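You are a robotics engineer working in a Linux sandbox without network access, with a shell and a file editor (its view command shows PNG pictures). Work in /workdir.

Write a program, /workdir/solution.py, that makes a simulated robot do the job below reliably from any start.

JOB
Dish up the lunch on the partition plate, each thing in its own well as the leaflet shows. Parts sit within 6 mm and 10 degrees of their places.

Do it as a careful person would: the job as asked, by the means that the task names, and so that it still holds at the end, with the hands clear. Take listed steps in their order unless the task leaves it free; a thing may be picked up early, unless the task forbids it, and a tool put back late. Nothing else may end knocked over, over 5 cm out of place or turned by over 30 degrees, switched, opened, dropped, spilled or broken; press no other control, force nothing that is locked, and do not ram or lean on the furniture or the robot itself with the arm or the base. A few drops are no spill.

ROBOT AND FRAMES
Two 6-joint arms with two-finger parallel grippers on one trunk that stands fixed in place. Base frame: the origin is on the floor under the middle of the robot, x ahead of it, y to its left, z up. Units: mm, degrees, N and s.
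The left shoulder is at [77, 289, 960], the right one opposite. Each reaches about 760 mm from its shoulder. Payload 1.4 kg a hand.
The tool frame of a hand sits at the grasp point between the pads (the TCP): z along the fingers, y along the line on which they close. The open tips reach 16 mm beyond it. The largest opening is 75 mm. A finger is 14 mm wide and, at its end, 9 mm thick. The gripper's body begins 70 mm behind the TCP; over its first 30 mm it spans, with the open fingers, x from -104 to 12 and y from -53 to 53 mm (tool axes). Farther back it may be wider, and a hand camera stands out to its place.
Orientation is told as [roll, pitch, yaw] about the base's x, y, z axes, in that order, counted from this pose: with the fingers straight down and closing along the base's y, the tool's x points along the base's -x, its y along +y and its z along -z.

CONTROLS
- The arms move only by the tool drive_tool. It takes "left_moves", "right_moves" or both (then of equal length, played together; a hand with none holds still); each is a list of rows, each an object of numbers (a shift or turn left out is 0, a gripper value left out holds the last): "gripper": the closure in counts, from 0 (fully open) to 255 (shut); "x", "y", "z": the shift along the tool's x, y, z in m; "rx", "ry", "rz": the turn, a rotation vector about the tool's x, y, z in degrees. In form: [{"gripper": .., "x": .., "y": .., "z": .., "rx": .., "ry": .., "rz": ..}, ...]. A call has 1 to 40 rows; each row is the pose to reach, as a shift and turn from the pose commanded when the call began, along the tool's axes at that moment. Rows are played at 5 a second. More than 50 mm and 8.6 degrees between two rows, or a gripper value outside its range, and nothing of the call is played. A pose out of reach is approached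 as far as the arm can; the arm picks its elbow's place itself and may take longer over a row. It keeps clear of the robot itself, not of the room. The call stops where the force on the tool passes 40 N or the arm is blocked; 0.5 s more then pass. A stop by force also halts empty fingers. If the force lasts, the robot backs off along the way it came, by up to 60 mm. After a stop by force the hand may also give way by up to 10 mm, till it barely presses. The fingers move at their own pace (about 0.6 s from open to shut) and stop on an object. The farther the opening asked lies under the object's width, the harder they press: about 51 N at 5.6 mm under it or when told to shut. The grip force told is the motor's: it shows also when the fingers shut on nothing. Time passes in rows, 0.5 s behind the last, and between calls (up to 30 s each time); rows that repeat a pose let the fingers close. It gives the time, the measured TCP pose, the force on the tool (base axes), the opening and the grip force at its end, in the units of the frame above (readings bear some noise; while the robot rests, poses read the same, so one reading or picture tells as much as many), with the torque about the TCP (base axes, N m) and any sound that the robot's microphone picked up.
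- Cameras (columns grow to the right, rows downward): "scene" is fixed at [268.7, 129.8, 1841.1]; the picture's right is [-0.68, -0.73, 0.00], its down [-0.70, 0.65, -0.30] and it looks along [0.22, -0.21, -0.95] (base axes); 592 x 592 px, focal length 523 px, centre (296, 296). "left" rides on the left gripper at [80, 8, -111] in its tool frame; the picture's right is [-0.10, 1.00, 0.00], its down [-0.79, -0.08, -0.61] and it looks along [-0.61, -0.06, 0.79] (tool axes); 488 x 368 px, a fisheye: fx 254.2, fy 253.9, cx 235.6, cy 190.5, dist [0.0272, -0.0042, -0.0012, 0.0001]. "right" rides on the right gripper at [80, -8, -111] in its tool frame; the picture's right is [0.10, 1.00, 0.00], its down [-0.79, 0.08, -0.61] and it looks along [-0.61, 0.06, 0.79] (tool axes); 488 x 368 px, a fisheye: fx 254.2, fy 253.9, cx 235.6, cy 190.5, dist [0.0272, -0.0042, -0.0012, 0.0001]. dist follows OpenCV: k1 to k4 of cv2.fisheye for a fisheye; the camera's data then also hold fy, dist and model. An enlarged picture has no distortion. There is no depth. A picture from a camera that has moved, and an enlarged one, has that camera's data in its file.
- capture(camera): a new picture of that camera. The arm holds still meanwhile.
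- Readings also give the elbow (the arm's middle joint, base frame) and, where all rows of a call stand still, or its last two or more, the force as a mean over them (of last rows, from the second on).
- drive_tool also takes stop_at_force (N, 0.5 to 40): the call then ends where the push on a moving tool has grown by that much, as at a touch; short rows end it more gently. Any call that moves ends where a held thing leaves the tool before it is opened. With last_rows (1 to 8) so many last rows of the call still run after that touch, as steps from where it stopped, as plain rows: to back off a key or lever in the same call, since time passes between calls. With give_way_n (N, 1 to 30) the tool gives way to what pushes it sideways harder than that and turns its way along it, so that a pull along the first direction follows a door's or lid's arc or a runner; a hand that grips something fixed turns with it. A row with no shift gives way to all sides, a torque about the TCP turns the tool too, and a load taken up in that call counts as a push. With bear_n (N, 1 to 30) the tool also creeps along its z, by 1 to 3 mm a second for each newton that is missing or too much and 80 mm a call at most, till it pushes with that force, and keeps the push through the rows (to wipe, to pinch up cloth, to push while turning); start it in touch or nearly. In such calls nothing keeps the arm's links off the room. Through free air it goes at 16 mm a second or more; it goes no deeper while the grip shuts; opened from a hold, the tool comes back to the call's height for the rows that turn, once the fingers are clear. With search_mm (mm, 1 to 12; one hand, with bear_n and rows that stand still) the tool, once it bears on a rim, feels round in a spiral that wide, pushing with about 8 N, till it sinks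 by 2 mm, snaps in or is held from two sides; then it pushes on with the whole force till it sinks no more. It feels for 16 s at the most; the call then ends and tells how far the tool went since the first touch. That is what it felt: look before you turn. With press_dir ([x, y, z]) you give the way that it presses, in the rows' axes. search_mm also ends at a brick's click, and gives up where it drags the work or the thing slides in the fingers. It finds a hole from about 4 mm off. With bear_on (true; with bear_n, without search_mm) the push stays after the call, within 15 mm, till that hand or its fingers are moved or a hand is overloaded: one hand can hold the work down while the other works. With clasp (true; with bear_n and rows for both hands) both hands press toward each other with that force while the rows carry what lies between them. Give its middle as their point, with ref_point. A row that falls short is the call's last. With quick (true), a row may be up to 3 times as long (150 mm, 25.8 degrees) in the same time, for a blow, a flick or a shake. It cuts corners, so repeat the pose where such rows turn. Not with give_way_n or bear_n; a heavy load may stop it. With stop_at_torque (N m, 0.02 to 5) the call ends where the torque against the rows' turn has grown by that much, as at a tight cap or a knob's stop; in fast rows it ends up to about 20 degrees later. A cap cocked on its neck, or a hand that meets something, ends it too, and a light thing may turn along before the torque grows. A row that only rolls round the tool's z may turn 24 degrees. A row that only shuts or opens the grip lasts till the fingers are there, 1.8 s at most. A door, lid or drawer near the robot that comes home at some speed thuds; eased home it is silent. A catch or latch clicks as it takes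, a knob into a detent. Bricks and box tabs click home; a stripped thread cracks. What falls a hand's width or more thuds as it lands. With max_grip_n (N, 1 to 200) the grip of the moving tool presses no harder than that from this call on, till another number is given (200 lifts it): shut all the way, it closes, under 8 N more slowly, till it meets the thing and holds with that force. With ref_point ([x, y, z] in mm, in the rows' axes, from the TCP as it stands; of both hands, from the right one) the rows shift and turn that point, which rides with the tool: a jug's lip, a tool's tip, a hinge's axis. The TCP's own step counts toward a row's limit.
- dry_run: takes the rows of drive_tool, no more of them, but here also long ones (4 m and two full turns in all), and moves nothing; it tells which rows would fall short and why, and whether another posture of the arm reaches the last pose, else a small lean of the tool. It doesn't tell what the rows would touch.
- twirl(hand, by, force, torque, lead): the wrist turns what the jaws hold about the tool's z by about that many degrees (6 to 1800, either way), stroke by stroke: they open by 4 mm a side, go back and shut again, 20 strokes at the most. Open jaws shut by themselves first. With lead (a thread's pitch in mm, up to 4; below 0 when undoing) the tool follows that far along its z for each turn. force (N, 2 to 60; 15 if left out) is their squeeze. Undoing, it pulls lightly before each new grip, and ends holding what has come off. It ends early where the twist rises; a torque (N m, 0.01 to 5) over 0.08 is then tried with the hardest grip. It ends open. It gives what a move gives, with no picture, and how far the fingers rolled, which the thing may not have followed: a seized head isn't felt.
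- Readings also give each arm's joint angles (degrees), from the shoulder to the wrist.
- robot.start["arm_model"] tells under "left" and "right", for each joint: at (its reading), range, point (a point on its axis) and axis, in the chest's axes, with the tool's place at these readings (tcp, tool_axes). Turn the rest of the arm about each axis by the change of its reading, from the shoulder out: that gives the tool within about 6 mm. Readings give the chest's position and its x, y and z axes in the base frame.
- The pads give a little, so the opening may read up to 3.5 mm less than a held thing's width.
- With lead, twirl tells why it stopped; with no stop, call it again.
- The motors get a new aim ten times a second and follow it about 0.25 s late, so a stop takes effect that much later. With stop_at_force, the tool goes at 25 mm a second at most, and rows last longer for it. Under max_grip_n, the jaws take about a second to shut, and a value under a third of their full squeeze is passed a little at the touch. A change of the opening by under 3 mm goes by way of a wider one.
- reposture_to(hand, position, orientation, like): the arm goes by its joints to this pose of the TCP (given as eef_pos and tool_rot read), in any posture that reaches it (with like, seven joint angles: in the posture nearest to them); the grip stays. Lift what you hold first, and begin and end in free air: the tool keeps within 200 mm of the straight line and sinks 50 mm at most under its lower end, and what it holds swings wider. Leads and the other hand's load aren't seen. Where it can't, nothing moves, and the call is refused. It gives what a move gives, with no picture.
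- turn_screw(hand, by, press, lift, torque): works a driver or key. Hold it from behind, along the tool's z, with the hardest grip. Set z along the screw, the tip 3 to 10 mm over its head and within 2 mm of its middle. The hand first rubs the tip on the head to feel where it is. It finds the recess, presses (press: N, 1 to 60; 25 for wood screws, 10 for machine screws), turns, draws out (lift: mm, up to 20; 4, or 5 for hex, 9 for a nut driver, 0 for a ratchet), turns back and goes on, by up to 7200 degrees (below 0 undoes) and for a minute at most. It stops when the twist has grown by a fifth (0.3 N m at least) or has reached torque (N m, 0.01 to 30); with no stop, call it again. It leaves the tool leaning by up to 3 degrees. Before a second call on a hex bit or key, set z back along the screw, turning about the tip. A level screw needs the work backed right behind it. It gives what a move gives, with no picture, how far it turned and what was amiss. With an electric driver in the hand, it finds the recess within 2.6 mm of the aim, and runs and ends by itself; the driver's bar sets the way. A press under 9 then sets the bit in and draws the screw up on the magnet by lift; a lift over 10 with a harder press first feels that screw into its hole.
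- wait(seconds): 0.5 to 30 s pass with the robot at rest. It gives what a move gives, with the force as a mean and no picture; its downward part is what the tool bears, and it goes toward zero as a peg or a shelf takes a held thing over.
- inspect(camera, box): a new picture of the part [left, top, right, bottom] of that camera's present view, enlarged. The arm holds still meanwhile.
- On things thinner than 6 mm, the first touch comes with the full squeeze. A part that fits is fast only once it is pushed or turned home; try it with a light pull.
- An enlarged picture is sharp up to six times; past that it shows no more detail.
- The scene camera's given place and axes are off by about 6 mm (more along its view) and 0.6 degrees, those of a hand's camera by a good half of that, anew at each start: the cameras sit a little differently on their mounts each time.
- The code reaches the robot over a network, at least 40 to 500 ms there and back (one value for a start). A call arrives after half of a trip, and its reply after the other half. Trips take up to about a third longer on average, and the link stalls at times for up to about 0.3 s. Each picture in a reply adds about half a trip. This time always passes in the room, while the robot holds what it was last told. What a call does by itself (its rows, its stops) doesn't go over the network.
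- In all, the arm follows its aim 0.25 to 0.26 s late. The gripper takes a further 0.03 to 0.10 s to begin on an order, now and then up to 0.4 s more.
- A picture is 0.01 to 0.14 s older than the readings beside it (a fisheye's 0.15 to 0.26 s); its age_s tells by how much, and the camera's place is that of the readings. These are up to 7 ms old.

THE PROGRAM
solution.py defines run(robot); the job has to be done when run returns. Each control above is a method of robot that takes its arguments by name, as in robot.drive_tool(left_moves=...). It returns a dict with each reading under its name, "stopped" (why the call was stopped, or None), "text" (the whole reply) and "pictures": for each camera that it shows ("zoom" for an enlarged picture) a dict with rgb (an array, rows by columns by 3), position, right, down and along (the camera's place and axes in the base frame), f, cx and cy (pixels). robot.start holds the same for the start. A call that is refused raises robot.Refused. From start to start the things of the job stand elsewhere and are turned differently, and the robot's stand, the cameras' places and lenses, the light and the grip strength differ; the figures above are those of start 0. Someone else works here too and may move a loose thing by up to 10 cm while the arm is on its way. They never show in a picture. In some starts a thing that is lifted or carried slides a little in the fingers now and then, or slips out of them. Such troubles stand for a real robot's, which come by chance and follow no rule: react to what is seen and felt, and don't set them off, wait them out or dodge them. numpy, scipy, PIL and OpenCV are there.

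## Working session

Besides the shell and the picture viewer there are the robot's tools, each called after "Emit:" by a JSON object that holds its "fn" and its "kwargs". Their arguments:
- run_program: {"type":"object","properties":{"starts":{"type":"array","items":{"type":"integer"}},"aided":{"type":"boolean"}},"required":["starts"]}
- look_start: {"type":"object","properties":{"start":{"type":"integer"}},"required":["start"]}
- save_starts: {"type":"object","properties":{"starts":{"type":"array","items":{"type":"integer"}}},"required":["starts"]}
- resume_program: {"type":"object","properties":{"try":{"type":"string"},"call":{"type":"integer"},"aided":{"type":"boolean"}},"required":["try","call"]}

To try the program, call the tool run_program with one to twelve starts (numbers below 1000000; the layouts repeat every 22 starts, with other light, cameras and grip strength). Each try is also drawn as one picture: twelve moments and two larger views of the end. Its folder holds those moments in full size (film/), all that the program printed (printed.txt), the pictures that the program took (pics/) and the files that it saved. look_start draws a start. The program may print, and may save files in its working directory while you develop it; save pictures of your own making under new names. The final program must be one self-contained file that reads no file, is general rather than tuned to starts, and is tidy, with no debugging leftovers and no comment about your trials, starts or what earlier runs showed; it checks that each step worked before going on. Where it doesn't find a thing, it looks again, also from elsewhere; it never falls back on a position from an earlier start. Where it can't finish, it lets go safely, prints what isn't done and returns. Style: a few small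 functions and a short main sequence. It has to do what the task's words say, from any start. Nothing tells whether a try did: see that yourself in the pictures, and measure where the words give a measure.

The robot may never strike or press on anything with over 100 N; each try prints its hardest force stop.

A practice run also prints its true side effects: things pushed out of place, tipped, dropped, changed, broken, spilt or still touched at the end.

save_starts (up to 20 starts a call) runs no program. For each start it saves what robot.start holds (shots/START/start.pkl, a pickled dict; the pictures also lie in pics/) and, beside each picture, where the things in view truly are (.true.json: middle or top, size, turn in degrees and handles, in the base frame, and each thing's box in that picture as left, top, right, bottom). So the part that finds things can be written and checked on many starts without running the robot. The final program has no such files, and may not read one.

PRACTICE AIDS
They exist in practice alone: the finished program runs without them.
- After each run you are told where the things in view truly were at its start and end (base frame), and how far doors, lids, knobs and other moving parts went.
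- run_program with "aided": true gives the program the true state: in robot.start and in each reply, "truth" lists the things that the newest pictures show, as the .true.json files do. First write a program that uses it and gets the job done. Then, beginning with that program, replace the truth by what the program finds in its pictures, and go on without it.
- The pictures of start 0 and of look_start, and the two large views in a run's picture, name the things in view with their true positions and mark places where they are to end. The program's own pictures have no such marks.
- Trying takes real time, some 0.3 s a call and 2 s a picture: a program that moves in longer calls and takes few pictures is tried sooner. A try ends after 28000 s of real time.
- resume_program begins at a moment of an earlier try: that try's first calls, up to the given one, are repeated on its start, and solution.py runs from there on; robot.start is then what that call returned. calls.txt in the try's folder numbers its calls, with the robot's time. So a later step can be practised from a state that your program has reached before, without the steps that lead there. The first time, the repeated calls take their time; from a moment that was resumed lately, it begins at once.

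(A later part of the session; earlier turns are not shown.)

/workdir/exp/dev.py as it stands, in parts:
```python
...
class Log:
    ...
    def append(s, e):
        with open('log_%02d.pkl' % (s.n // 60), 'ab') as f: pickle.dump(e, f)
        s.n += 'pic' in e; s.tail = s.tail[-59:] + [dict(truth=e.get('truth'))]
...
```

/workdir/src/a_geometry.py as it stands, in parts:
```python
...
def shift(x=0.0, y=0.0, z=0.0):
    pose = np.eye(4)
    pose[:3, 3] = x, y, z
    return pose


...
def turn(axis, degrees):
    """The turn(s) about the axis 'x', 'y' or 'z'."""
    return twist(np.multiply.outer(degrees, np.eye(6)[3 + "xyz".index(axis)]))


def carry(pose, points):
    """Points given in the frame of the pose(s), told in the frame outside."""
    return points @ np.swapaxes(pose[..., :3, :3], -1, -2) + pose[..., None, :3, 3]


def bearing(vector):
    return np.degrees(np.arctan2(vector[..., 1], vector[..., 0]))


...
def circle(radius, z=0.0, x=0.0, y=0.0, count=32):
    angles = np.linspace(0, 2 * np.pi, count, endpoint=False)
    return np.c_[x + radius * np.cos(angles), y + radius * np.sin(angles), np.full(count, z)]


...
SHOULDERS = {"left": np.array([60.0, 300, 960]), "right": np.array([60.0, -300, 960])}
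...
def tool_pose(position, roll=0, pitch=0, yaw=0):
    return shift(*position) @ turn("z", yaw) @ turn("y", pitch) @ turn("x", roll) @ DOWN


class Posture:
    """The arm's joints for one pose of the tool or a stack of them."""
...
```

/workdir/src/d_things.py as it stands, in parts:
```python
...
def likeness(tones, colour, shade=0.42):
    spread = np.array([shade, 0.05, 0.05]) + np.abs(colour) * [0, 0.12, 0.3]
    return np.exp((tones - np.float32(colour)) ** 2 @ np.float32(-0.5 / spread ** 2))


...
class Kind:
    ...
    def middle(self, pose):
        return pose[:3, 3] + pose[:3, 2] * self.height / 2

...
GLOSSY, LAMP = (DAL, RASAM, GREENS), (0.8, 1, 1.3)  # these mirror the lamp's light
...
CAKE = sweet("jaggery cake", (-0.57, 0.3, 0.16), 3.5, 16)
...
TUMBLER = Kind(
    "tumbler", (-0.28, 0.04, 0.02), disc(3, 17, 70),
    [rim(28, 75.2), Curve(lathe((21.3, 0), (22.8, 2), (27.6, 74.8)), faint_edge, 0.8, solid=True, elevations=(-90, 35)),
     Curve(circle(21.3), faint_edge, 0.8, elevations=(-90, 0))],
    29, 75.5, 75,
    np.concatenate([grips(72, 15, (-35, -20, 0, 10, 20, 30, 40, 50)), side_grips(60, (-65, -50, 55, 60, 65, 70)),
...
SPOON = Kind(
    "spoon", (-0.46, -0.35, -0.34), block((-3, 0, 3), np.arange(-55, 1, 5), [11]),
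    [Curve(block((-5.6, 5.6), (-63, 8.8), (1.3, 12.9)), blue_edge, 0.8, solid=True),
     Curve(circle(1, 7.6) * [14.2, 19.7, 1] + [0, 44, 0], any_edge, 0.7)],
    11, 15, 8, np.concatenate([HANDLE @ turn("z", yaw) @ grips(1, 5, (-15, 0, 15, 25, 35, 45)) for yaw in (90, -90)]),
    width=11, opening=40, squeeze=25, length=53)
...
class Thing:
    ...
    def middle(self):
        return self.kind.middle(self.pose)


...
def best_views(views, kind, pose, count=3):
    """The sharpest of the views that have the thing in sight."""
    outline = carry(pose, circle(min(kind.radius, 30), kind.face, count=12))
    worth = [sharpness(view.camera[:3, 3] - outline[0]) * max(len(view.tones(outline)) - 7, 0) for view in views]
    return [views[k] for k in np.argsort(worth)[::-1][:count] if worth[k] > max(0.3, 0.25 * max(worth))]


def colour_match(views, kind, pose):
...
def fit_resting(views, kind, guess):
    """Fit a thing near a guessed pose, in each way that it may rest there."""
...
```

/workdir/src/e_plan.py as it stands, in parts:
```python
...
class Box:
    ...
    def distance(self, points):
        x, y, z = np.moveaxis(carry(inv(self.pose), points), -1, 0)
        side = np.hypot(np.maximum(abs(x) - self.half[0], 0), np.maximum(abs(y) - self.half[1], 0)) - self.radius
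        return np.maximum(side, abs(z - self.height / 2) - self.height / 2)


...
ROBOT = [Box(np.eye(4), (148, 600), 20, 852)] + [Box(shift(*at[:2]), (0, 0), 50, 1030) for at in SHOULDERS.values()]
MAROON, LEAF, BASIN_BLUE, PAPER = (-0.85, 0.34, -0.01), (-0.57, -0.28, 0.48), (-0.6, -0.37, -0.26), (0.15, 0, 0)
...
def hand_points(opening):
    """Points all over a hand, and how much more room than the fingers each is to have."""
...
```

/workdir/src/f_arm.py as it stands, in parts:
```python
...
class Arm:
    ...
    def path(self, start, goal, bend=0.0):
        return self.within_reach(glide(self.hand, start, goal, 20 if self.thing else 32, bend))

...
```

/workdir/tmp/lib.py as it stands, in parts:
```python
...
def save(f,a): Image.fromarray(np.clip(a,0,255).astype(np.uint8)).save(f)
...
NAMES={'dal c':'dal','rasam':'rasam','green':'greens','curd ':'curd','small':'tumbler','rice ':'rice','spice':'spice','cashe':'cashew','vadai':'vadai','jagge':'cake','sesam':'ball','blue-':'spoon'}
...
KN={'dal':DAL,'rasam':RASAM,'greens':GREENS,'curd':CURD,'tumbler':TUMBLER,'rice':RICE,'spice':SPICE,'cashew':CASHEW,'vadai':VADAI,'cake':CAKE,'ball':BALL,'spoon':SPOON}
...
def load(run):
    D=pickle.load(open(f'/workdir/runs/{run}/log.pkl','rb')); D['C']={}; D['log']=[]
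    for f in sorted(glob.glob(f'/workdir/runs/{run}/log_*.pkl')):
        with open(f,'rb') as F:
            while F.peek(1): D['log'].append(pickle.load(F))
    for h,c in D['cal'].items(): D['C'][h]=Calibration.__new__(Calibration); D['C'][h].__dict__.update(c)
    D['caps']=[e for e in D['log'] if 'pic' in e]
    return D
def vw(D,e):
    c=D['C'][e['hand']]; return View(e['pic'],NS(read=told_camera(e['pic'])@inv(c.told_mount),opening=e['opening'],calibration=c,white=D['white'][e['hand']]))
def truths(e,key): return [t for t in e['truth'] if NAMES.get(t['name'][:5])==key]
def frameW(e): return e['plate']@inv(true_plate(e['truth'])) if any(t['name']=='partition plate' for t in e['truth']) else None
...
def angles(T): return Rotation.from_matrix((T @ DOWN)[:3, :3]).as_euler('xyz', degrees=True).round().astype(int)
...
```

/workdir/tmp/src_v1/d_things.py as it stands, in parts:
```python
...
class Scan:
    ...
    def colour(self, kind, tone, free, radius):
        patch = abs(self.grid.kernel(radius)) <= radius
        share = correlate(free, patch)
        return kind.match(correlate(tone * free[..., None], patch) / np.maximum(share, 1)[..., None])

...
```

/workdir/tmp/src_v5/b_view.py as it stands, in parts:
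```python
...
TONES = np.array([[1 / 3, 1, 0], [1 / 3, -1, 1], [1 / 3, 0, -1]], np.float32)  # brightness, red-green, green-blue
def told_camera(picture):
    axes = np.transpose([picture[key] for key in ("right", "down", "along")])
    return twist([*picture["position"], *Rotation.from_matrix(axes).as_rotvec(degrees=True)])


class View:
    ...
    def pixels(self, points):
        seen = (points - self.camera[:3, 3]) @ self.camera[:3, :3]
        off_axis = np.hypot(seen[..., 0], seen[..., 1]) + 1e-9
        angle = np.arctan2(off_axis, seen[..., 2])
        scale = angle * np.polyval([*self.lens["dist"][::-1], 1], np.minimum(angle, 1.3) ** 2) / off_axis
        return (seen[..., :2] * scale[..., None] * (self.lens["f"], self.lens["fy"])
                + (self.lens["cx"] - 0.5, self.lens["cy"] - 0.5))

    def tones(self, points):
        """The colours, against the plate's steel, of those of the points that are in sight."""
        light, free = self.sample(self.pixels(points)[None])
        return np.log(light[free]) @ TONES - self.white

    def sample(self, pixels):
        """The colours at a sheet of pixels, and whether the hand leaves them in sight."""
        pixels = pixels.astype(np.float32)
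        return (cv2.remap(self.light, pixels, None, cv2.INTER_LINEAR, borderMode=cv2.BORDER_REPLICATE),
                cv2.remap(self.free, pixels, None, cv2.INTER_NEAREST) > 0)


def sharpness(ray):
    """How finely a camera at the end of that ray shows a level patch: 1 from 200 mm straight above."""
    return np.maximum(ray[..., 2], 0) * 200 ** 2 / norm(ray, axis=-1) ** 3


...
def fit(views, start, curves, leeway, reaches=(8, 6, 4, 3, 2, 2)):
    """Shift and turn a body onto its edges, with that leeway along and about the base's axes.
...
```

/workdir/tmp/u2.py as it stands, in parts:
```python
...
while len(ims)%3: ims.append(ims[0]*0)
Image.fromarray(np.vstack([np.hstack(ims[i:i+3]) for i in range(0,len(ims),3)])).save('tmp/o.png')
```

```bash
cd /workdir; export OMP_NUM_THREADS=1; cat > tmp/u3.py <<'EOF'
exec(open('tmp/lib.py').read())
D=load('023_start20'); caps=D['caps']
def test(a,b,key,idx):
    k=KN[key]
    for e in caps:
        if a<=e['call']<=b:
            v=vw(D,e); W=frameW(e); T=truths(e,key)
            if W is None or not T: continue
            for t in T:
                c=carry(W,np.array([t['centre']]))[0]
                if norm(c[:2]-idx)>30: continue
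                p=shift(*c)@turn('z',t['yaw']+90 if key=='spoon' else 0)@shift(z=-k.height/2)
                if not best_views([v],k,p): continue
                f=fit_resting([v],k,p); tn=v.tones(carry(f.pose,k.patch))
                print(e['call'],e['hand'],key,'edge %.2f'%f.score,'col %.2f'%colour_match([v],k,f.pose),tn.mean(0),'want',k.colour, k.middle(f.pose)-c)
test(497,596,'cake',(289,27))
test(640,692,'spoon',(283,121))
test(690,700,'ball',(564,-62))
test(722,737,'ball',(219,-156))
EOF
python3 tmp/u3.py
```

```text
497 right cake edge 0.84 col 0.75 [-0.64  0.35  0.22] want (-0.57, 0.3, 0.16) [ 0.31 -0.41  1.63]
503 right cake edge 0.98 col 0.56 [-0.32  0.37  0.24] want (-0.57, 0.3, 0.16) [-2.04  1.67  0.68]
505 right cake edge 0.96 col 0.37 [-0.27  0.39  0.27] want (-0.57, 0.3, 0.16) [-0.69  0.73 -0.25]
511 left cake edge 1.03 col 0.64 [-0.34  0.36  0.23] want (-0.57, 0.3, 0.16) [-1.06  2.62  0.97]
515 left cake edge 1.02 col 0.49 [-0.34  0.38  0.25] want (-0.57, 0.3, 0.16) [-2.25 -2.27  3.31]
517 left cake edge 0.98 col 0.32 [-0.41  0.4   0.28] want (-0.57, 0.3, 0.16) [-1.7  -1.81  4.01]
518 left cake edge 1.01 col 0.32 [-0.42  0.4   0.28] want (-0.57, 0.3, 0.16) [-1.73 -1.78  4.04]
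521 right cake edge 1.01 col 0.62 [-0.27  0.36  0.23] want (-0.57, 0.3, 0.16) [-3.67 -2.73  0.02]
523 right cake edge 1.03 col 0.85 [-0.16  0.32  0.19] want (-0.57, 0.3, 0.16) [-0.52  0.19 -3.06]
533 right cake edge 1.06 col 0.61 [-0.26  0.37  0.23] want (-0.57, 0.3, 0.16) [-0.96  1.91 -0.45]
535 right cake edge 1.06 col 0.39 [-0.31  0.39  0.27] want (-0.57, 0.3, 0.16) [-0.49  2.32 -0.96]
550 left cake edge 1.03 col 0.68 [-0.31  0.36  0.22] want (-0.57, 0.3, 0.16) [-0.55  5.19  0.03]
552 left cake edge 1.08 col 0.51 [-0.36  0.38  0.25] want (-0.57, 0.3, 0.16) [-1.47  1.96 -3.12]
554 left cake edge 1.04 col 0.48 [-0.4   0.38  0.25] want (-0.57, 0.3, 0.16) [-1.16  0.88  0.12]
556 left cake edge 1.00 col 0.33 [-0.45  0.4   0.28] want (-0.57, 0.3, 0.16) [-1.17  1.02  1.18]
557 left cake edge 1.01 col 0.33 [-0.49  0.4   0.28] want (-0.57, 0.3, 0.16) [-1.13  1.13  1.41]
562 left cake edge 1.03 col 0.66 [-0.4   0.36  0.23] want (-0.57, 0.3, 0.16) [ 0.02  4.9  -0.44]
567 left cake edge 1.04 col 0.49 [-0.36  0.38  0.25] want (-0.57, 0.3, 0.16) [-2.76 -2.44  2.28]
569 left cake edge 0.98 col 0.33 [-0.51  0.4   0.28] want (-0.57, 0.3, 0.16) [-2.5  -2.38  2.71]
570 left cake edge 1.00 col 0.32 [-0.48  0.4   0.28] want (-0.57, 0.3, 0.16) [-2.49 -2.36  2.7 ]
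581 right cake edge 0.74 col 0.21 [0.12 0.17 0.07] want (-0.57, 0.3, 0.16) [-0.12  1.97 -0.66]
583 right cake edge 1.01 col 0.81 [-0.28  0.34  0.21] want (-0.57, 0.3, 0.16) [ 1.59  3.89 -2.15]
585 right cake edge 1.02 col 0.43 [-0.27  0.38  0.26] want (-0.57, 0.3, 0.16) [ 0.22  3.7  -3.62]
587 right cake edge 1.04 col 0.44 [-0.31  0.38  0.26] want (-0.57, 0.3, 0.16) [-1.67  4.1  -1.59]
589 right cake edge 0.93 col 0.44 [-0.29  0.39  0.25] want (-0.57, 0.3, 0.16) [-1.03  4.47 -1.33]
591 right cake edge 1.02 col 0.49 [-0.36  0.38  0.25] want (-0.57, 0.3, 0.16) [0.15 4.   1.55]
593 right cake edge 0.92 col 0.56 [-0.34  0.37  0.24] want (-0.57, 0.3, 0.16) [0.68 0.19 0.85]
595 right cake edge 0.95 col 0.38 [-0.29  0.39  0.27] want (-0.57, 0.3, 0.16) [ 0.17  0.45 -0.48]
644 right spoon edge 1.01 col 0.25 [-0.19 -0.52 -0.37] want (-0.46, -0.35, -0.34) [-1.64  3.42 -0.21]
646 right spoon edge 0.94 col 0.30 [-0.19 -0.5  -0.36] want (-0.46, -0.35, -0.34) [0.   0.66 0.59]
648 right spoon edge 0.90 col 0.45 [-0.08 -0.47 -0.35] want (-0.46, -0.35, -0.34) [ 0.04  0.81 -0.19]
650 right spoon edge 0.73 col 0.27 [-0.17 -0.51 -0.37] want (-0.46, -0.35, -0.34) [-0.95  3.92 -1.69]
652 right spoon edge 0.95 col 0.41 [-0.26 -0.49 -0.36] want (-0.46, -0.35, -0.34) [-1.37  2.49 -0.03]
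654 right spoon edge 0.68 col 0.79 [-0.01 -0.31 -0.29] want (-0.46, -0.35, -0.34) [-1.31  1.65 -2.72]
666 right spoon edge 0.96 col 0.40 [-0.17 -0.48 -0.36] want (-0.46, -0.35, -0.34) [-1.    0.16 -0.3 ]
668 right spoon edge 0.80 col 0.43 [-0.22 -0.48 -0.36] want (-0.46, -0.35, -0.34) [ 1.39  2.42 -2.76]
671 left spoon edge 0.85 col 0.93 [-0.16 -0.35 -0.31] want (-0.46, -0.35, -0.34) [ -0.94 -55.18  -0.05]
683 left spoon edge 0.87 col 0.94 [-0.19 -0.36 -0.32] want (-0.46, -0.35, -0.34) [-0.73  0.15 -1.82]
685 left spoon edge 0.53 col 0.79 [-0.15 -0.41 -0.34] want (-0.46, -0.35, -0.34) [  0.18 -55.9   -1.91]
687 left spoon edge 0.75 col 0.56 [-0.16 -0.45 -0.35] want (-0.46, -0.35, -0.34) [ 0.04 -1.69 -0.37]
689 left spoon edge 0.97 col 0.73 [-0.26 -0.43 -0.34] want (-0.46, -0.35, -0.34) [-0.43 -2.    1.6 ]
690 left spoon edge 0.96 col 0.74 [-0.25 -0.43 -0.34] want (-0.46, -0.35, -0.34) [-0.46 -1.89  1.76]
692 left ball edge 0.42 col 0.61 [-0.13  0.01  0.  ] want (-0.62, 0.05, 0.03) [-3.11 -2.35 -0.67]
694 left ball edge 0.84 col 0.97 [-0.79  0.05  0.02] want (-0.62, 0.05, 0.03) [-2.24 -2.61 -2.4 ]
695 left ball edge 0.86 col 0.95 [-0.89  0.05  0.02] want (-0.62, 0.05, 0.03) [-2.18 -2.89 -2.6 ]
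698 right ball edge 0.77 col 0.87 [-0.76  0.07  0.05] want (-0.62, 0.05, 0.03) [ 0.23  4.96 -5.79]
723 left ball edge 0.77 col 0.98 [-0.58  0.06  0.03] want (-0.62, 0.05, 0.03) [-1.76 -3.82  3.13]
725 left ball edge 0.86 col 0.44 [-0.59  0.1   0.09] want (-0.62, 0.05, 0.03) [-2.8  -4.72  1.97]
726 left ball edge 0.85 col 0.45 [-0.55  0.1   0.09] want (-0.62, 0.05, 0.03) [-2.73 -4.54  2.31]
729 right ball edge 0.24 col 0.93 [-0.61  0.07  0.03] want (-0.62, 0.05, 0.03) [3.31 4.52 1.02]
734 right ball edge 0.80 col 0.98 [-0.55  0.06  0.04] want (-0.62, 0.05, 0.03) [-1.17  2.4   0.56]
736 right ball edge 0.64 col 0.99 [-0.53  0.05  0.02] want (-0.62, 0.05, 0.03) [-2.8   0.84  3.63]
```

```bash
cd /workdir; export OMP_NUM_THREADS=1; ls runs | tr '\n' ' '; cat > tmp/u4.py <<'EOF'
exec(open('tmp/lib.py').read())
import os
out=[]
for run in sys.argv[2:]:
    run=os.path.basename(run)
    try: D=load(run)
    except Exception as x: print(run,x); continue
    for e in D['caps']:
        if e['plate'] is None or not e.get('truth') or e['call']<36: continue
        W=frameW(e); 
        if W is not None: W0=W
        elif 'W0' not in globals(): continue
        v=None
        for t in e['truth']:
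            key=NAMES.get(t['name'][:5])
            if not key or t['tilt']>26: continue
            k=KN[key]; c=carry(W0,np.array([t['centre']]))[0]
            cam=told_camera(e['pic'])[:3,3]
            if sharpness(cam-c)<0.55: continue
            if any(norm(np.array(o['centre'])[:2]-t['centre'][:2])<25 and o['centre'][2]>t['centre'][2]+3 for o in e['truth'] if o['name']!='partition plate'): continue
            if v is None: v=vw(D,e)
            p=shift(*c)@turn('z',t['yaw']+90 if key=='spoon' else 0)@turn('z',0)@shift(z=-k.height/2)
            if len(v.tones(carry(p,circle(min(k.radius,30),k.face,count=12))))<11: continue
            f=fit([v],p,k.curves,[5,5,4,6,6,4],(6,4,2))
            if f.score<0.65 or norm(k.middle(f.pose)-c)>9: continue
            tn=v.tones(carry(f.pose,k.patch))
            if len(tn)<0.8*len(k.patch): continue
            raw=v.sample(v.pixels(carry(f.pose,k.patch))[None])[0][0].mean(0)
            out.append((run,e['call'],e['hand'],key,tn.mean(0),np.median(tn,0),raw,v.white.copy(),c,e['stage']))
    print(run,len(out),flush=True)
pickle.dump(out,open(sys.argv[1],'wb'))
EOF
(python3 tmp/u4.py tmp/col_a.pkl runs/023* runs/021* runs/019* runs/015* > tmp/a.log 2>&1 &  python3 tmp/u4.py tmp/col_b.pkl runs/017* runs/018* runs/020* > tmp/b.log 2>&1; wait); tail -n 2 tmp/a.log tmp/b.log
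```

```text
002_start1 003_start16 004_start16 005_start10 005_start13 006_start16 006_start8 007_start13 008_start0 008_start11 008_start2 008_start6 008_start7 008_start9 009_start0 010_start0 011_start8 015_start0 015_start11 015_start4 015_start6 015_start7 015_start9 017_start0 017_start12 017_start13 017_start14 017_start3 017_start5 018_start15 018_start16 018_start17 018_start18 018_start19 018_start3 019_start1 019_start10 019_start2 019_start5 019_start6 019_start8 020_start11 020_start18 020_start19 020_start3 020_start4 020_start7 021_start22 021_start25 021_start27 021_start31 021_start38 021_start40 022_start20 022_start21 022_start23 022_start24 022_start26 022_start28 023_start20 023_start42 ==> tmp/a.log <==
015_start7 3392
015_start9 3558

==> tmp/b.log <==
020_start4 3335
020_start7 3611
```

```bash
cd /workdir; export OMP_NUM_THREADS=1; cat > tmp/u5.py <<'EOF'
exec(open('tmp/lib.py').read())
O=pickle.load(open('tmp/col_a.pkl','rb'))+pickle.load(open('tmp/col_b.pkl','rb'))
def cm(kind,t):
    glares = np.array([0, 0.05, 0.12, 0.25, 0.5] if kind in GLOSSY else [0])
    colours = np.log(np.exp(kind.colour @ inv(TONES)) + np.outer(glares, LAMP)) @ TONES
    return np.max([likeness(t, colour, 0.8) * (1 - glare / 2) for colour, glare in zip(colours, glares)],0)**(0.12 if kind is TUMBLER else 0.8)
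im=np.full((3*420,4*380,3),255,np.uint8)
for i,(key,k) in enumerate(KN.items()):
    X=np.array([o[4] for o in O if o[3]==key]); m=cm(k,X)
    print(key,len(X),'mean',X.mean(0),'sd',X.std(0),'want',k.colour,'match pct 1,5,25,50',np.percentile(m,[1,5,25,50]))
    ox,oy=i%4*380+190,i//4*420+210
    P=lambda a,b:(int(ox+(a-k.colour[1])*600),int(oy-(b-k.colour[2])*(600 if key!='dal' else 250)))
    for x,mm in zip(X,m): cv2.circle(im,P(x[1],x[2]),1,(255,0,0) if mm<0.5 else (0,120,0) if mm>0.75 else (200,150,0),-1)
    cv2.drawMarker(im,P(*k.colour[1:]),(0,0,255)); cv2.line(im,P(*k.colour[1:]),P(k.colour[1]*0.7,k.colour[2]*0.7),(0,0,255)); cv2.putText(im,key,(ox-170,oy-180),0,0.7,(0,0,0),2)
save('tmp/o.png',im)
EOF
python3 tmp/u5.py
```

```text
dal 519 mean [-0.7   0.29  1.03] sd [0.16 0.03 0.28] want (-0.7, 0.29, 1.2) match pct 1,5,25,50 [0.39 0.62 0.81 0.9 ]
rasam 618 mean [-0.72  0.47  0.19] sd [0.24 0.13 0.11] want (-0.8, 0.57, 0.31) match pct 1,5,25,50 [0.13 0.58 0.81 0.92]
greens 537 mean [-0.84 -0.24  0.37] sd [0.13 0.04 0.07] want (-0.83, -0.26, 0.43) match pct 1,5,25,50 [0.1  0.46 0.86 0.95]
curd 612 mean [ 0.04 -0.02 -0.01] sd [0.18 0.01 0.02] want (0.08, -0.01, 0) match pct 1,5,25,50 [0.64 0.71 0.86 0.92]
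tumbler 269 mean [-0.3   0.02  0.01] sd [0.15 0.02 0.02] want (-0.28, 0.04, 0.02) match pct 1,5,25,50 [0.91 0.93 0.95 0.97]
rice 701 mean [ 0.05 -0.01  0.01] sd [0.16 0.01 0.02] want (0.05, 0, 0.02) match pct 1,5,25,50 [0.68 0.77 0.88 0.94]
spice 528 mean [-0.32  0.21  0.31] sd [0.11 0.01 0.02] want (-0.33, 0.21, 0.31) match pct 1,5,25,50 [0.79 0.91 0.97 0.99]
cashew 418 mean [-0.07  0.12  0.29] sd [0.12 0.01 0.02] want (-0.03, 0.12, 0.3) match pct 1,5,25,50 [0.82 0.92 0.96 0.98]
vadai 688 mean [-0.18  0.25  0.5 ] sd [0.14 0.01 0.04] want (-0.15, 0.25, 0.5) match pct 1,5,25,50 [0.83 0.87 0.95 0.98]
cake 1022 mean [-0.55  0.29  0.15] sd [0.12 0.03 0.04] want (-0.57, 0.3, 0.16) match pct 1,5,25,50 [0.37 0.55 0.84 0.93]
ball 886 mean [-0.65  0.04  0.02] sd [0.12 0.01 0.01] want (-0.62, 0.05, 0.03) match pct 1,5,25,50 [0.74 0.84 0.93 0.96]
spoon 371 mean [-0.45 -0.36 -0.34] sd [0.1  0.04 0.02] want (-0.46, -0.35, -0.34) match pct 1,5,25,50 [0.3  0.66 0.9  0.97]
```

View /workdir/tmp/o.png

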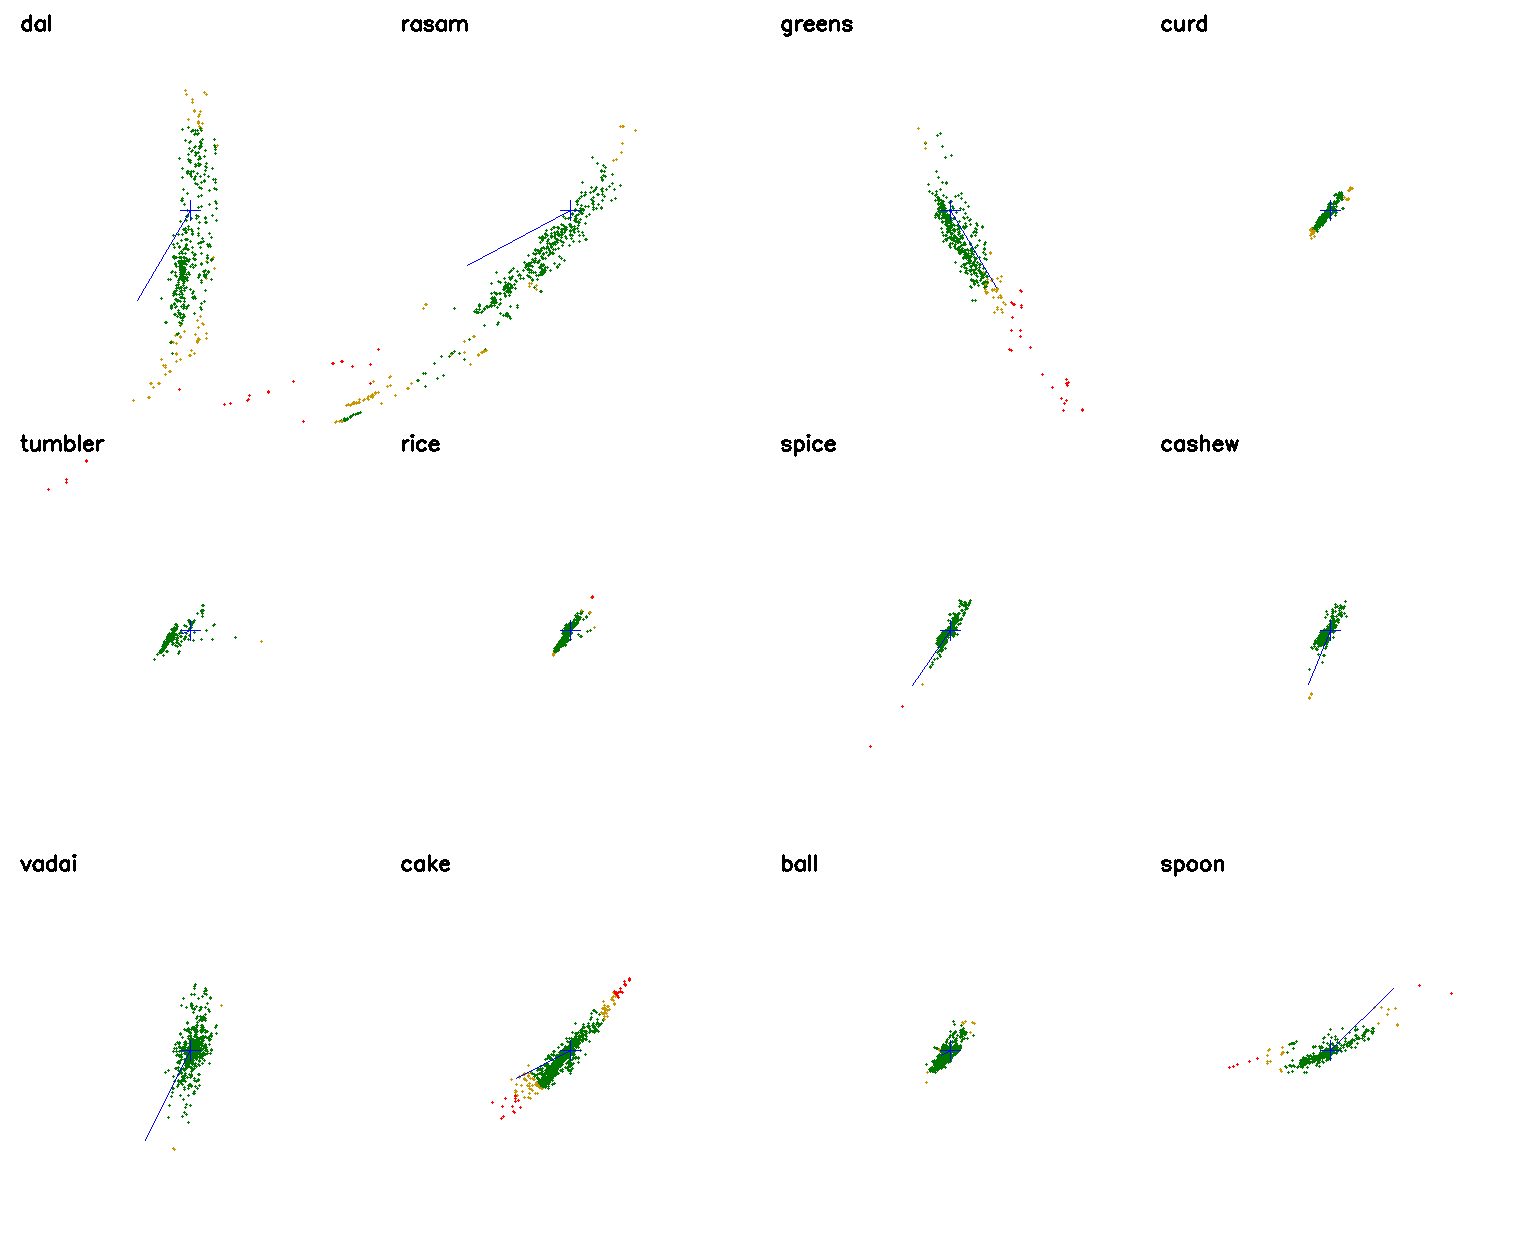

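```bash
cd /workdir; export OMP_NUM_THREADS=1; cat > tmp/u6.py <<'EOF'
exec(open('tmp/lib.py').read())
O=pickle.load(open('tmp/col_a.pkl','rb'))+pickle.load(open('tmp/col_b.pkl','rb'))
def old(kind,t):
    glares = np.array([0, 0.05, 0.12, 0.25, 0.5] if kind in GLOSSY else [0])
    colours = np.log(np.exp(kind.colour @ inv(TONES)) + np.outer(glares, LAMP)) @ TONES
    return np.max([likeness(t, colour, 0.8) * (1 - glare / 2) for colour, glare in zip(colours, glares)],0)**(0.12 if kind is TUMBLER else 0.8)
def new(kind,t):
    glares = np.array([-0.1,-0.05,0, 0.05, 0.12, 0.25, 0.5] if kind in GLOSSY+(CAKE,SPOON) else [0])
    colours = np.log(np.exp(kind.colour @ inv(TONES)) + np.outer(glares, LAMP)) @ TONES
    colours[:,0]=np.maximum(colours[:,0],kind.colour[0])
    return np.max([likeness(t, colour, 0.8) * (1 - abs(glare) / 2) for colour, glare in zip(colours, glares)],0)**(0.12 if kind is TUMBLER else 0.8)
X={key:np.array([o[4] for o in O if o[3]==key]) for key in KN}
for f in old,new:
    print(f.__name__)
    for key,k in KN.items():
        if key=='tumbler': continue
        conf={o:np.percentile(f(k,X[o]),[50,95]) for o in KN if o!=key}
        print(' ',key,np.percentile(f(k,X[key]),[0.3,1,5,25,50]),'| taken for it:',{o:tuple(c.round(2).tolist()) for o,c in conf.items() if c[1]>0.25}, 'mat %.2f basin %.2f'%(f(k,np.array(MAROON)),f(k,np.array(BASIN_BLUE))))
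EOF
python3 tmp/u6.py; grep -h "robot's body\|itself" runs/0{15,17,18,19,20,21,23}_*/printed.txt | cut -c1-150 | head -20;  grep -c "robot's body" runs/0{15,17,18,19,20,21,23}_*/printed.txt | grep -v ':0'
```

```text
old
  dal [0.24 0.39 0.62 0.81 0.9 ] | taken for it: {'spice': (0.48, 0.5), 'cashew': (0.76, 0.78), 'vadai': (0.58, 0.66)} mat 0.03 basin 0.00
  rasam [0.03 0.13 0.58 0.81 0.92] | taken for it: {'cake': (0.44, 0.57)} mat 0.52 basin 0.00
  greens [0.07 0.1  0.46 0.86 0.95] | taken for it: {} mat 0.00 basin 0.00
  curd [0.6  0.64 0.71 0.86 0.92] | taken for it: {'tumbler': (0.83, 0.95), 'rice': (0.96, 1.0), 'ball': (0.44, 0.59)} mat 0.00 basin 0.00
  rice [0.49 0.68 0.77 0.88 0.94] | taken for it: {'curd': (0.78, 0.99), 'tumbler': (0.84, 0.94), 'ball': (0.55, 0.66)} mat 0.00 basin 0.00
  spice [0.6  0.79 0.91 0.97 0.99] | taken for it: {'cashew': (0.49, 0.63), 'vadai': (0.42, 0.63), 'cake': (0.37, 0.42)} mat 0.03 basin 0.00
  cashew [0.69 0.82 0.92 0.96 0.98] | taken for it: {'spice': (0.46, 0.59)} mat 0.00 basin 0.00
  vadai [0.73 0.83 0.87 0.95 0.98] | taken for it: {'dal': (0.07, 0.6), 'spice': (0.59, 0.72), 'cashew': (0.2, 0.31), 'cake': (0.22, 0.26)} mat 0.03 basin 0.00
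  cake [0.32 0.37 0.55 0.84 0.93] | taken for it: {'rasam': (0.07, 0.43), 'spice': (0.24, 0.29)} mat 0.26 basin 0.00
  ball [0.68 0.74 0.84 0.93 0.96] | taken for it: {'curd': (0.32, 0.64), 'tumbler': (0.71, 0.93), 'rice': (0.45, 0.74)} mat 0.00 basin 0.00
  spoon [0.26 0.3  0.66 0.9  0.97] | taken for it: {} mat 0.00 basin 0.87
new
  dal [0.24 0.39 0.62 0.86 0.93] | taken for it: {'spice': (0.48, 0.5), 'cashew': (0.76, 0.78), 'vadai': (0.58, 0.66)} mat 0.03 basin 0.00
  rasam [0.03 0.13 0.59 0.82 0.92] | taken for it: {'cake': (0.44, 0.57)} mat 0.52 basin 0.00
  greens [0.07 0.1  0.46 0.86 0.95] | taken for it: {} mat 0.00 basin 0.00
  curd [0.6  0.64 0.71 0.86 0.92] | taken for it: {'tumbler': (0.83, 0.95), 'rice': (0.96, 1.0), 'ball': (0.44, 0.59)} mat 0.00 basin 0.00
  rice [0.49 0.68 0.77 0.88 0.94] | taken for it: {'curd': (0.78, 0.99), 'tumbler': (0.84, 0.94), 'ball': (0.55, 0.66)} mat 0.00 basin 0.00
  spice [0.6  0.79 0.91 0.97 0.99] | taken for it: {'cashew': (0.49, 0.63), 'vadai': (0.42, 0.63), 'cake': (0.37, 0.42)} mat 0.03 basin 0.00
  cashew [0.69 0.82 0.92 0.96 0.98] | taken for it: {'spice': (0.46, 0.59)} mat 0.00 basin 0.00
  vadai [0.73 0.83 0.87 0.95 0.98] | taken for it: {'dal': (0.07, 0.6), 'spice': (0.59, 0.72), 'cashew': (0.2, 0.31), 'cake': (0.22, 0.26)} mat 0.03 basin 0.00
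  cake [0.82 0.85 0.9  0.95 0.97] | taken for it: {'rasam': (0.42, 0.67), 'tumbler': (0.26, 0.32), 'spice': (0.3, 0.34), 'ball': (0.27, 0.32)} mat 0.26 basin 0.00
  ball [0.68 0.74 0.84 0.93 0.96] | taken for it: {'curd': (0.32, 0.64), 'tumbler': (0.71, 0.93), 'rice': (0.45, 0.74)} mat 0.00 basin 0.00
  spoon [0.34 0.43 0.76 0.94 0.97] | taken for it: {} mat 0.00 basin 0.87
      !! 1116 /pick/aim ["left hand out of reach, approached as far as the arm can: row 16 (row 16: the arm would meet the robot's body; short by 9.0 
      !! 1131 /pick/aim ["left hand out of reach, approached as far as the arm can: row 16 (row 16: the arm would meet the robot's body; short by 16.0
      !! 1135 /pick ["left hand out of reach, approached as far as the arm can: row 2 (row 2: the arm would meet the robot's body; short by 6.0 mm and
      !! 1136 /pick ["left hand out of reach, approached as far as the arm can: row 1 (row 1: the arm would meet the robot's body; short by 4.0 mm and
      !! 1137 /pick ["left hand out of reach, approached as far as the arm can: row 1 (row 1: the arm would meet the robot's body; short by 4.0 mm and
      !! 1138 /pick ["left hand out of reach, approached as far as the arm can: row 2 (row 2: the arm would meet the robot's body; short by 8.0 mm and
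      !! 1139 /pick ["left hand out of reach, approached as far as the arm can: row 2 (row 2: the arm would meet the robot's body; short by 7.0 mm and
      !! 1231 /pick/aim ["left hand out of reach, approached as far as the arm can: row 14 (row 14: the arm would meet the robot's body; short by 11.0
      !! 1235 /pick ["left hand out of reach, approached as far as the arm can: row 2 (row 2: the arm would meet the robot's body; short by 9.0 mm and
      !! 1236 /pick ["left hand out of reach, approached as far as the arm can: row 2 (row 2: the arm would meet the robot's body; short by 11.0 mm an
      !! 1237 /pick ["left hand out of reach, approached as far as the arm can: row 1 (row 1: the arm would meet the robot's body; short by 3.0 mm and
      !! 1238 /pick ["left hand out of reach, approached as far as the arm can: row 2 (row 2: the arm would meet the robot's body; short by 11.0 mm an
      !! 1239 /pick ["left hand out of reach, approached as far as the arm can: row 2 (row 2: the arm would meet the robot's body; short by 9.0 mm and
      !! 471 /pick ["left hand out of reach, approached as far as the arm can: row 1 (row 1: the arm would meet the robot's body; short by 5.0 mm and 
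      !! 472 /pick ["left hand out of reach, approached as far as the arm can: row 1 (row 1: the arm would meet the robot's body; short by 4.0 mm and 
      !! 469 /pick ["left hand out of reach, approached as far as the arm can: row 1 (row 1: the arm would meet the robot's body; short by 5.0 mm and 
      !! 470 /pick ["left hand out of reach, approached as far as the arm can: row 1 (row 1: the arm would meet the robot's body; short by 4.0 mm and 
      !! 509 /pick ["left hand out of reach, approached as far as the arm can: row 1 (row 1: the arm would meet the robot's body; short by 4.0 mm and 
      !! 510 /pick ["left hand out of reach, approached as far as the arm can: row 1 (row 1: the arm would meet the robot's body; short by 4.0 mm and 
runs/017_start5/printed.txt:13
runs/019_start5/printed.txt:2
runs/023_start20/printed.txt:2
runs/023_start42/printed.txt:2
```

```bash
cd /workdir; export OMP_NUM_THREADS=1; cat > tmp/u7.py <<'EOF'
exec(open('tmp/lib.py').read())
import os
rows=[]
for run in sorted(glob.glob('runs/01[5789]_*')+glob.glob('runs/02[013]_*')):
    run=os.path.basename(run); D=load(run)
    for e in D['log']:
        if 'kw' in e:
            h='left' if 'left_moves' in e['kw'] else 'right'; r=e['r']; T=tool_pose(r[h+'_eef_pos'],*r[h+'_tool_rot']); P=Posture(h,T)
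            inward=-np.sign(SHOULDERS[h][1])*bearing(P.out)
            rows.append((run,e['call'],h,e['stage'],inward,P.wrist,T,"robot's body" in r['text'],P.stretch))
pickle.dump(rows,open('tmp/inward.pkl','wb'))
A=np.array([r[4] for r in rows]); print(len(A),np.histogram(A,[-180,40,50,55,60,65,70,75,180])[0])
for r in rows:
    if r[7]: print('BODY',r[0],r[1],r[2],r[3],round(r[4]),r[5].round(),r[6][:3,3].round())
seen=set()
for r in sorted(rows,key=lambda r:-r[4])[:150]:
    key=(r[0],r[2],r[3],tuple((r[6][:2,3]/30).round()))
    if key not in seen and len(seen)<30: seen.add(key); print(r[0],r[1],r[2],r[3][-22:],round(r[4]),r[5].round(),r[6][:3,3].round(),angles(r[6]))
EOF
python3 tmp/u7.py
```

```text
18248 [15067  1374   566   613   380   152    49    47]
BODY 017_start5 1116 left /pick/aim 68 [ 261. -197.  976.] [ 224. -263.  821.]
BODY 017_start5 1131 left /pick/aim 68 [ 259. -197.  980.] [ 220. -264.  827.]
BODY 017_start5 1135 left /pick 68 [ 258. -197.  976.] [ 220. -264.  822.]
BODY 017_start5 1136 left /pick 68 [ 258. -197.  975.] [ 220. -264.  821.]
BODY 017_start5 1137 left /pick 68 [ 258. -197.  975.] [ 220. -264.  821.]
BODY 017_start5 1138 left /pick 68 [ 258. -197.  975.] [ 220. -264.  821.]
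BODY 017_start5 1139 left /pick 68 [ 258. -197.  975.] [ 220. -264.  821.]
BODY 017_start5 1231 left /pick/aim 68 [ 262. -199.  973.] [ 225. -267.  819.]
BODY 017_start5 1235 left /pick 68 [ 262. -199.  969.] [ 225. -266.  816.]
BODY 017_start5 1236 left /pick 68 [ 262. -199.  969.] [ 225. -266.  815.]
BODY 017_start5 1237 left /pick 68 [ 262. -199.  969.] [ 225. -266.  815.]
BODY 017_start5 1238 left /pick 68 [ 262. -199.  969.] [ 224. -266.  815.]
BODY 017_start5 1239 left /pick 68 [ 262. -199.  969.] [ 224. -266.  815.]
BODY 019_start5 471 left /pick 68 [ 263. -198.  949.] [ 225. -264.  795.]
BODY 019_start5 472 left /pick 68 [ 263. -197.  949.] [ 225. -264.  795.]
BODY 023_start20 469 left /pick 68 [ 260. -183.  950.] [ 229. -248.  793.]
BODY 023_start20 470 left /pick 68 [ 260. -183.  949.] [ 229. -248.  793.]
BODY 023_start42 509 left /pick 68 [ 257. -185.  954.] [ 226. -250.  797.]
BODY 023_start42 510 left /pick 68 [ 257. -185.  954.] [ 226. -250.  797.]
017_start5 103 right /locate 80 [ 134.  130. 1113.] [170. 173. 950.] [-19 -21 123]
017_start5 364 left /locate 79 [ 151. -182. 1129.] [ 162. -217.  961.] [  2 -27 -84]
017_start5 1298 left /locate 79 [ 150. -151. 1058.] [ 204. -197.  901.] [  24   -9 -146]
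017_start5 102 right /locate 76 [ 160.  118. 1113.] [199. 156. 950.] [-18 -21 119]
017_start5 1310 left /locate 76 [ 164. -110. 1064.] [ 206. -111.  897.] [  10   -5 -139]
019_start5 627 left /locate 76 [ 162. -101. 1052.] [198. -87. 884.] [   5   -3 -139]
017_start5 362 left /locate 76 [ 180. -165. 1035.] [ 165. -240.  880.] [-25 -27 -32]
023_start42 625 left /locate 76 [ 164. -106. 1084.] [ 200. -108.  916.] [  12  -12 -109]
017_start5 161 left /locate 76 [ 180. -165. 1034.] [ 165. -240.  880.] [-26 -26 -32]
017_start5 1301 left /locate 75 [ 174. -142. 1059.] [ 184. -189.  894.] [ -1 -31 -74]
023_start20 724 left /locate 75 [ 167. -104. 1090.] [ 204. -106.  922.] [  12  -12 -109]
017_start5 105 right /locate 74 [ 194.  179. 1038.] [176. 247. 881.] [ 23 -25  34]
018_start15 509 left /locate 74 [ 187. -135. 1055.] [ 220. -137.  886.] [  11  -11 -111]
021_start27 606 left /locate 74 [ 183. -118. 1056.] [200. -90. 887.] [   3   -4 -108]
023_start20 651 right /locate 73 [ 190.  127. 1034.] [235. 137. 868.] [-14  -7 132]
017_start5 1293 left /locate 72 [ 198. -135. 1057.] [ 183. -197.  897.] [-22 -22 -30]
019_start1 486 right /locate 72 [ 200.  130. 1043.] [238. 143. 876.] [-14 -16 106]
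015_start9 241 left /locate 71 [ 215. -156. 1037.] [ 241. -161.  867.] [   9  -14 -108]
023_start20 713 right /put 71 [226. 184. 950.] [257. 270. 804.] [  1 -47  68]
023_start20 714 right /put/let_go 71 [227. 184. 951.] [257. 271. 805.] [  2 -47  68]
019_start6 512 right /locate 71 [ 218.  151. 1040.] [254. 152. 871.] [-12 -11 112]
015_start4 628 left /pick 71 [ 234. -197.  954.] [ 311. -200.  800.] [   2   12 -179]
015_start6 798 right /locate 71 [ 218.  150. 1039.] [254. 152. 870.] [-12 -11 112]
017_start3 523 left /locate 70 [ 220. -148. 1041.] [ 257. -150.  873.] [  12  -12 -110]
018_start15 635 left /pick 70 [ 233. -184.  972.] [ 312. -187.  819.] [  0  13 178]
023_start42 590 right /locate 70 [ 215.  133. 1044.] [240. 135. 874.] [ -9 -14 103]
018_start15 632 left /pick/aim 70 [ 233. -183.  971.] [ 312. -186.  819.] [  0  13 178]
018_start15 646 left /recover 70 [ 233. -179. 1020.] [ 311. -180.  867.] [  0  12 179]
018_start15 645 left /put 70 [ 235. -184.  993.] [ 314. -186.  840.] [  0  12 179]
015_start9 104 right /locate 70 [ 215.  126. 1039.] [258. 134. 872.] [-15 -13 109]
```

```bash
cd /workdir; export OMP_NUM_THREADS=1; cat > tmp/u8.py <<'EOF'
exec(open('tmp/lib.py').read())
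rows=pickle.load(open('tmp/inward.pkl','rb')); pts,room=hand_points(69)
out=[]
for r in rows:
    P=carry(r[6],pts); d=[b.distance(P) for b in ROBOT]; j=np.argmin([x.min() for x in d]); i=d[j].argmin()
    Q=Posture(r[2],r[6])
    out.append((d[j][i],j,P[i].round(),pts[i].round(),r[0],r[1],r[2],r[3][-14:],r[7],angles(r[6]),Q.elbow.round(),Q.forearm_end.round()))
seen=set()
for o in sorted(out,key=lambda o:o[0]):
    key=(o[4],o[6],o[8],tuple((o[2]/60).round()))
    if key not in seen and (len(seen)<16 or o[8]): seen.add(key); print('%.0f'%o[0],*o[1:])
EOF
python3 tmp/u8.py
```

```text
6 0 [ 174. -255.  836.] [ -7. -44.  16.] 017_start5 1141 left /pick False [   0  -41 -120] [ 152.   69. 1091.] [ 245. -164. 1062.]
6 0 [174. 222. 850.] [  7. -44.  16.] 015_start6 986 left /locate False [ -1   0 -48] [  38.  310. 1220.] [ 241.  214. 1106.]
6 0 [ 174. -256.  814.] [ -7. -44.  16.] 017_start5 1135 left /pick True [   0  -42 -121] [ 153.   66. 1087.] [ 245. -164. 1041.]
8 0 [ 176. -196.  838.] [ 7. 44. 16.] 017_start12 386 right /locate False [ 3 -2 61] [  61. -300. 1223.] [ 244. -185. 1093.]
9 0 [161. -71. 861.] [  7. -44.  16.] 019_start5 586 left /locate False [   3   -5 -108] [ 111.  128. 1171.] [ 182. -109. 1123.]
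10 0 [ 178. -254.  862.] [-7. 44. 16.] 018_start16 454 right /locate False [ 0  0 75] [  15. -319. 1215.] [ 230. -229. 1118.]
10 0 [178. 125. 813.] [ 105.   22. -126.] 023_start20 713 right /put False [  1 -47  68] [ 136.  -80. 1116.] [ 209.  133. 1000.]
10 0 [ 178. -258.  806.] [ -7. -44.  16.] 017_start5 1240 left /pick False [   0  -41 -120] [ 156.   64. 1080.] [ 248. -166. 1032.]
10 0 [ 178. -203.  853.] [ 7. 44.  2.] 023_start42 112 right /survey/locate False [-1 -5 57] [  35. -315. 1219.] [ 225. -200. 1100.]
11 0 [ 179. -258.  808.] [ -7. -44.  16.] 017_start5 1238 left /pick True [   0  -41 -120] [ 156.   64. 1080.] [ 249. -166. 1034.]
11 0 [ 179. -256.  822.] [ -7. -44.  16.] 019_start5 451 left /recover False [   0  -41 -120] [ 155.   66. 1085.] [ 249. -166. 1050.]
11 0 [ 179. -220.  853.] [  6.  60. -70.] 019_start1 307 right /pick False [  0 -29  88] [  71. -295. 1224.] [ 224. -231. 1034.]
11 0 [179. 133. 863.] [-104.   53. -100.] 015_start9 508 right /put False [ -1  14 112] [ 154.  -87. 1116.] [ 248.  124. 1015.]
11 0 [ 179. -256.  788.] [ -7. -44.  16.] 019_start5 469 left /pick False [   0  -41 -120] [ 157.   62. 1075.] [ 250. -165. 1015.]
11 0 [ 179. -256.  788.] [ -7. -44.  16.] 019_start5 471 left /pick True [   0  -41 -120] [ 157.   62. 1075.] [ 250. -165. 1015.]
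12 0 [ 179. -133.  864.] [ -7. -44.  16.] 018_start15 509 left /locate False [  11  -11 -111] [ 111.  123. 1167.] [ 181. -116. 1126.]
13 0 [ 181. -244.  789.] [ -7. -44.  16.] 023_start42 509 left /pick True [   1  -39 -118] [ 153.   71. 1094.] [ 243. -153. 1019.]
15 0 [ 183. -242.  785.] [ -7. -44.  16.] 023_start20 469 left /pick True [   1  -39 -118] [ 155.   71. 1093.] [ 246. -151. 1015.]
```

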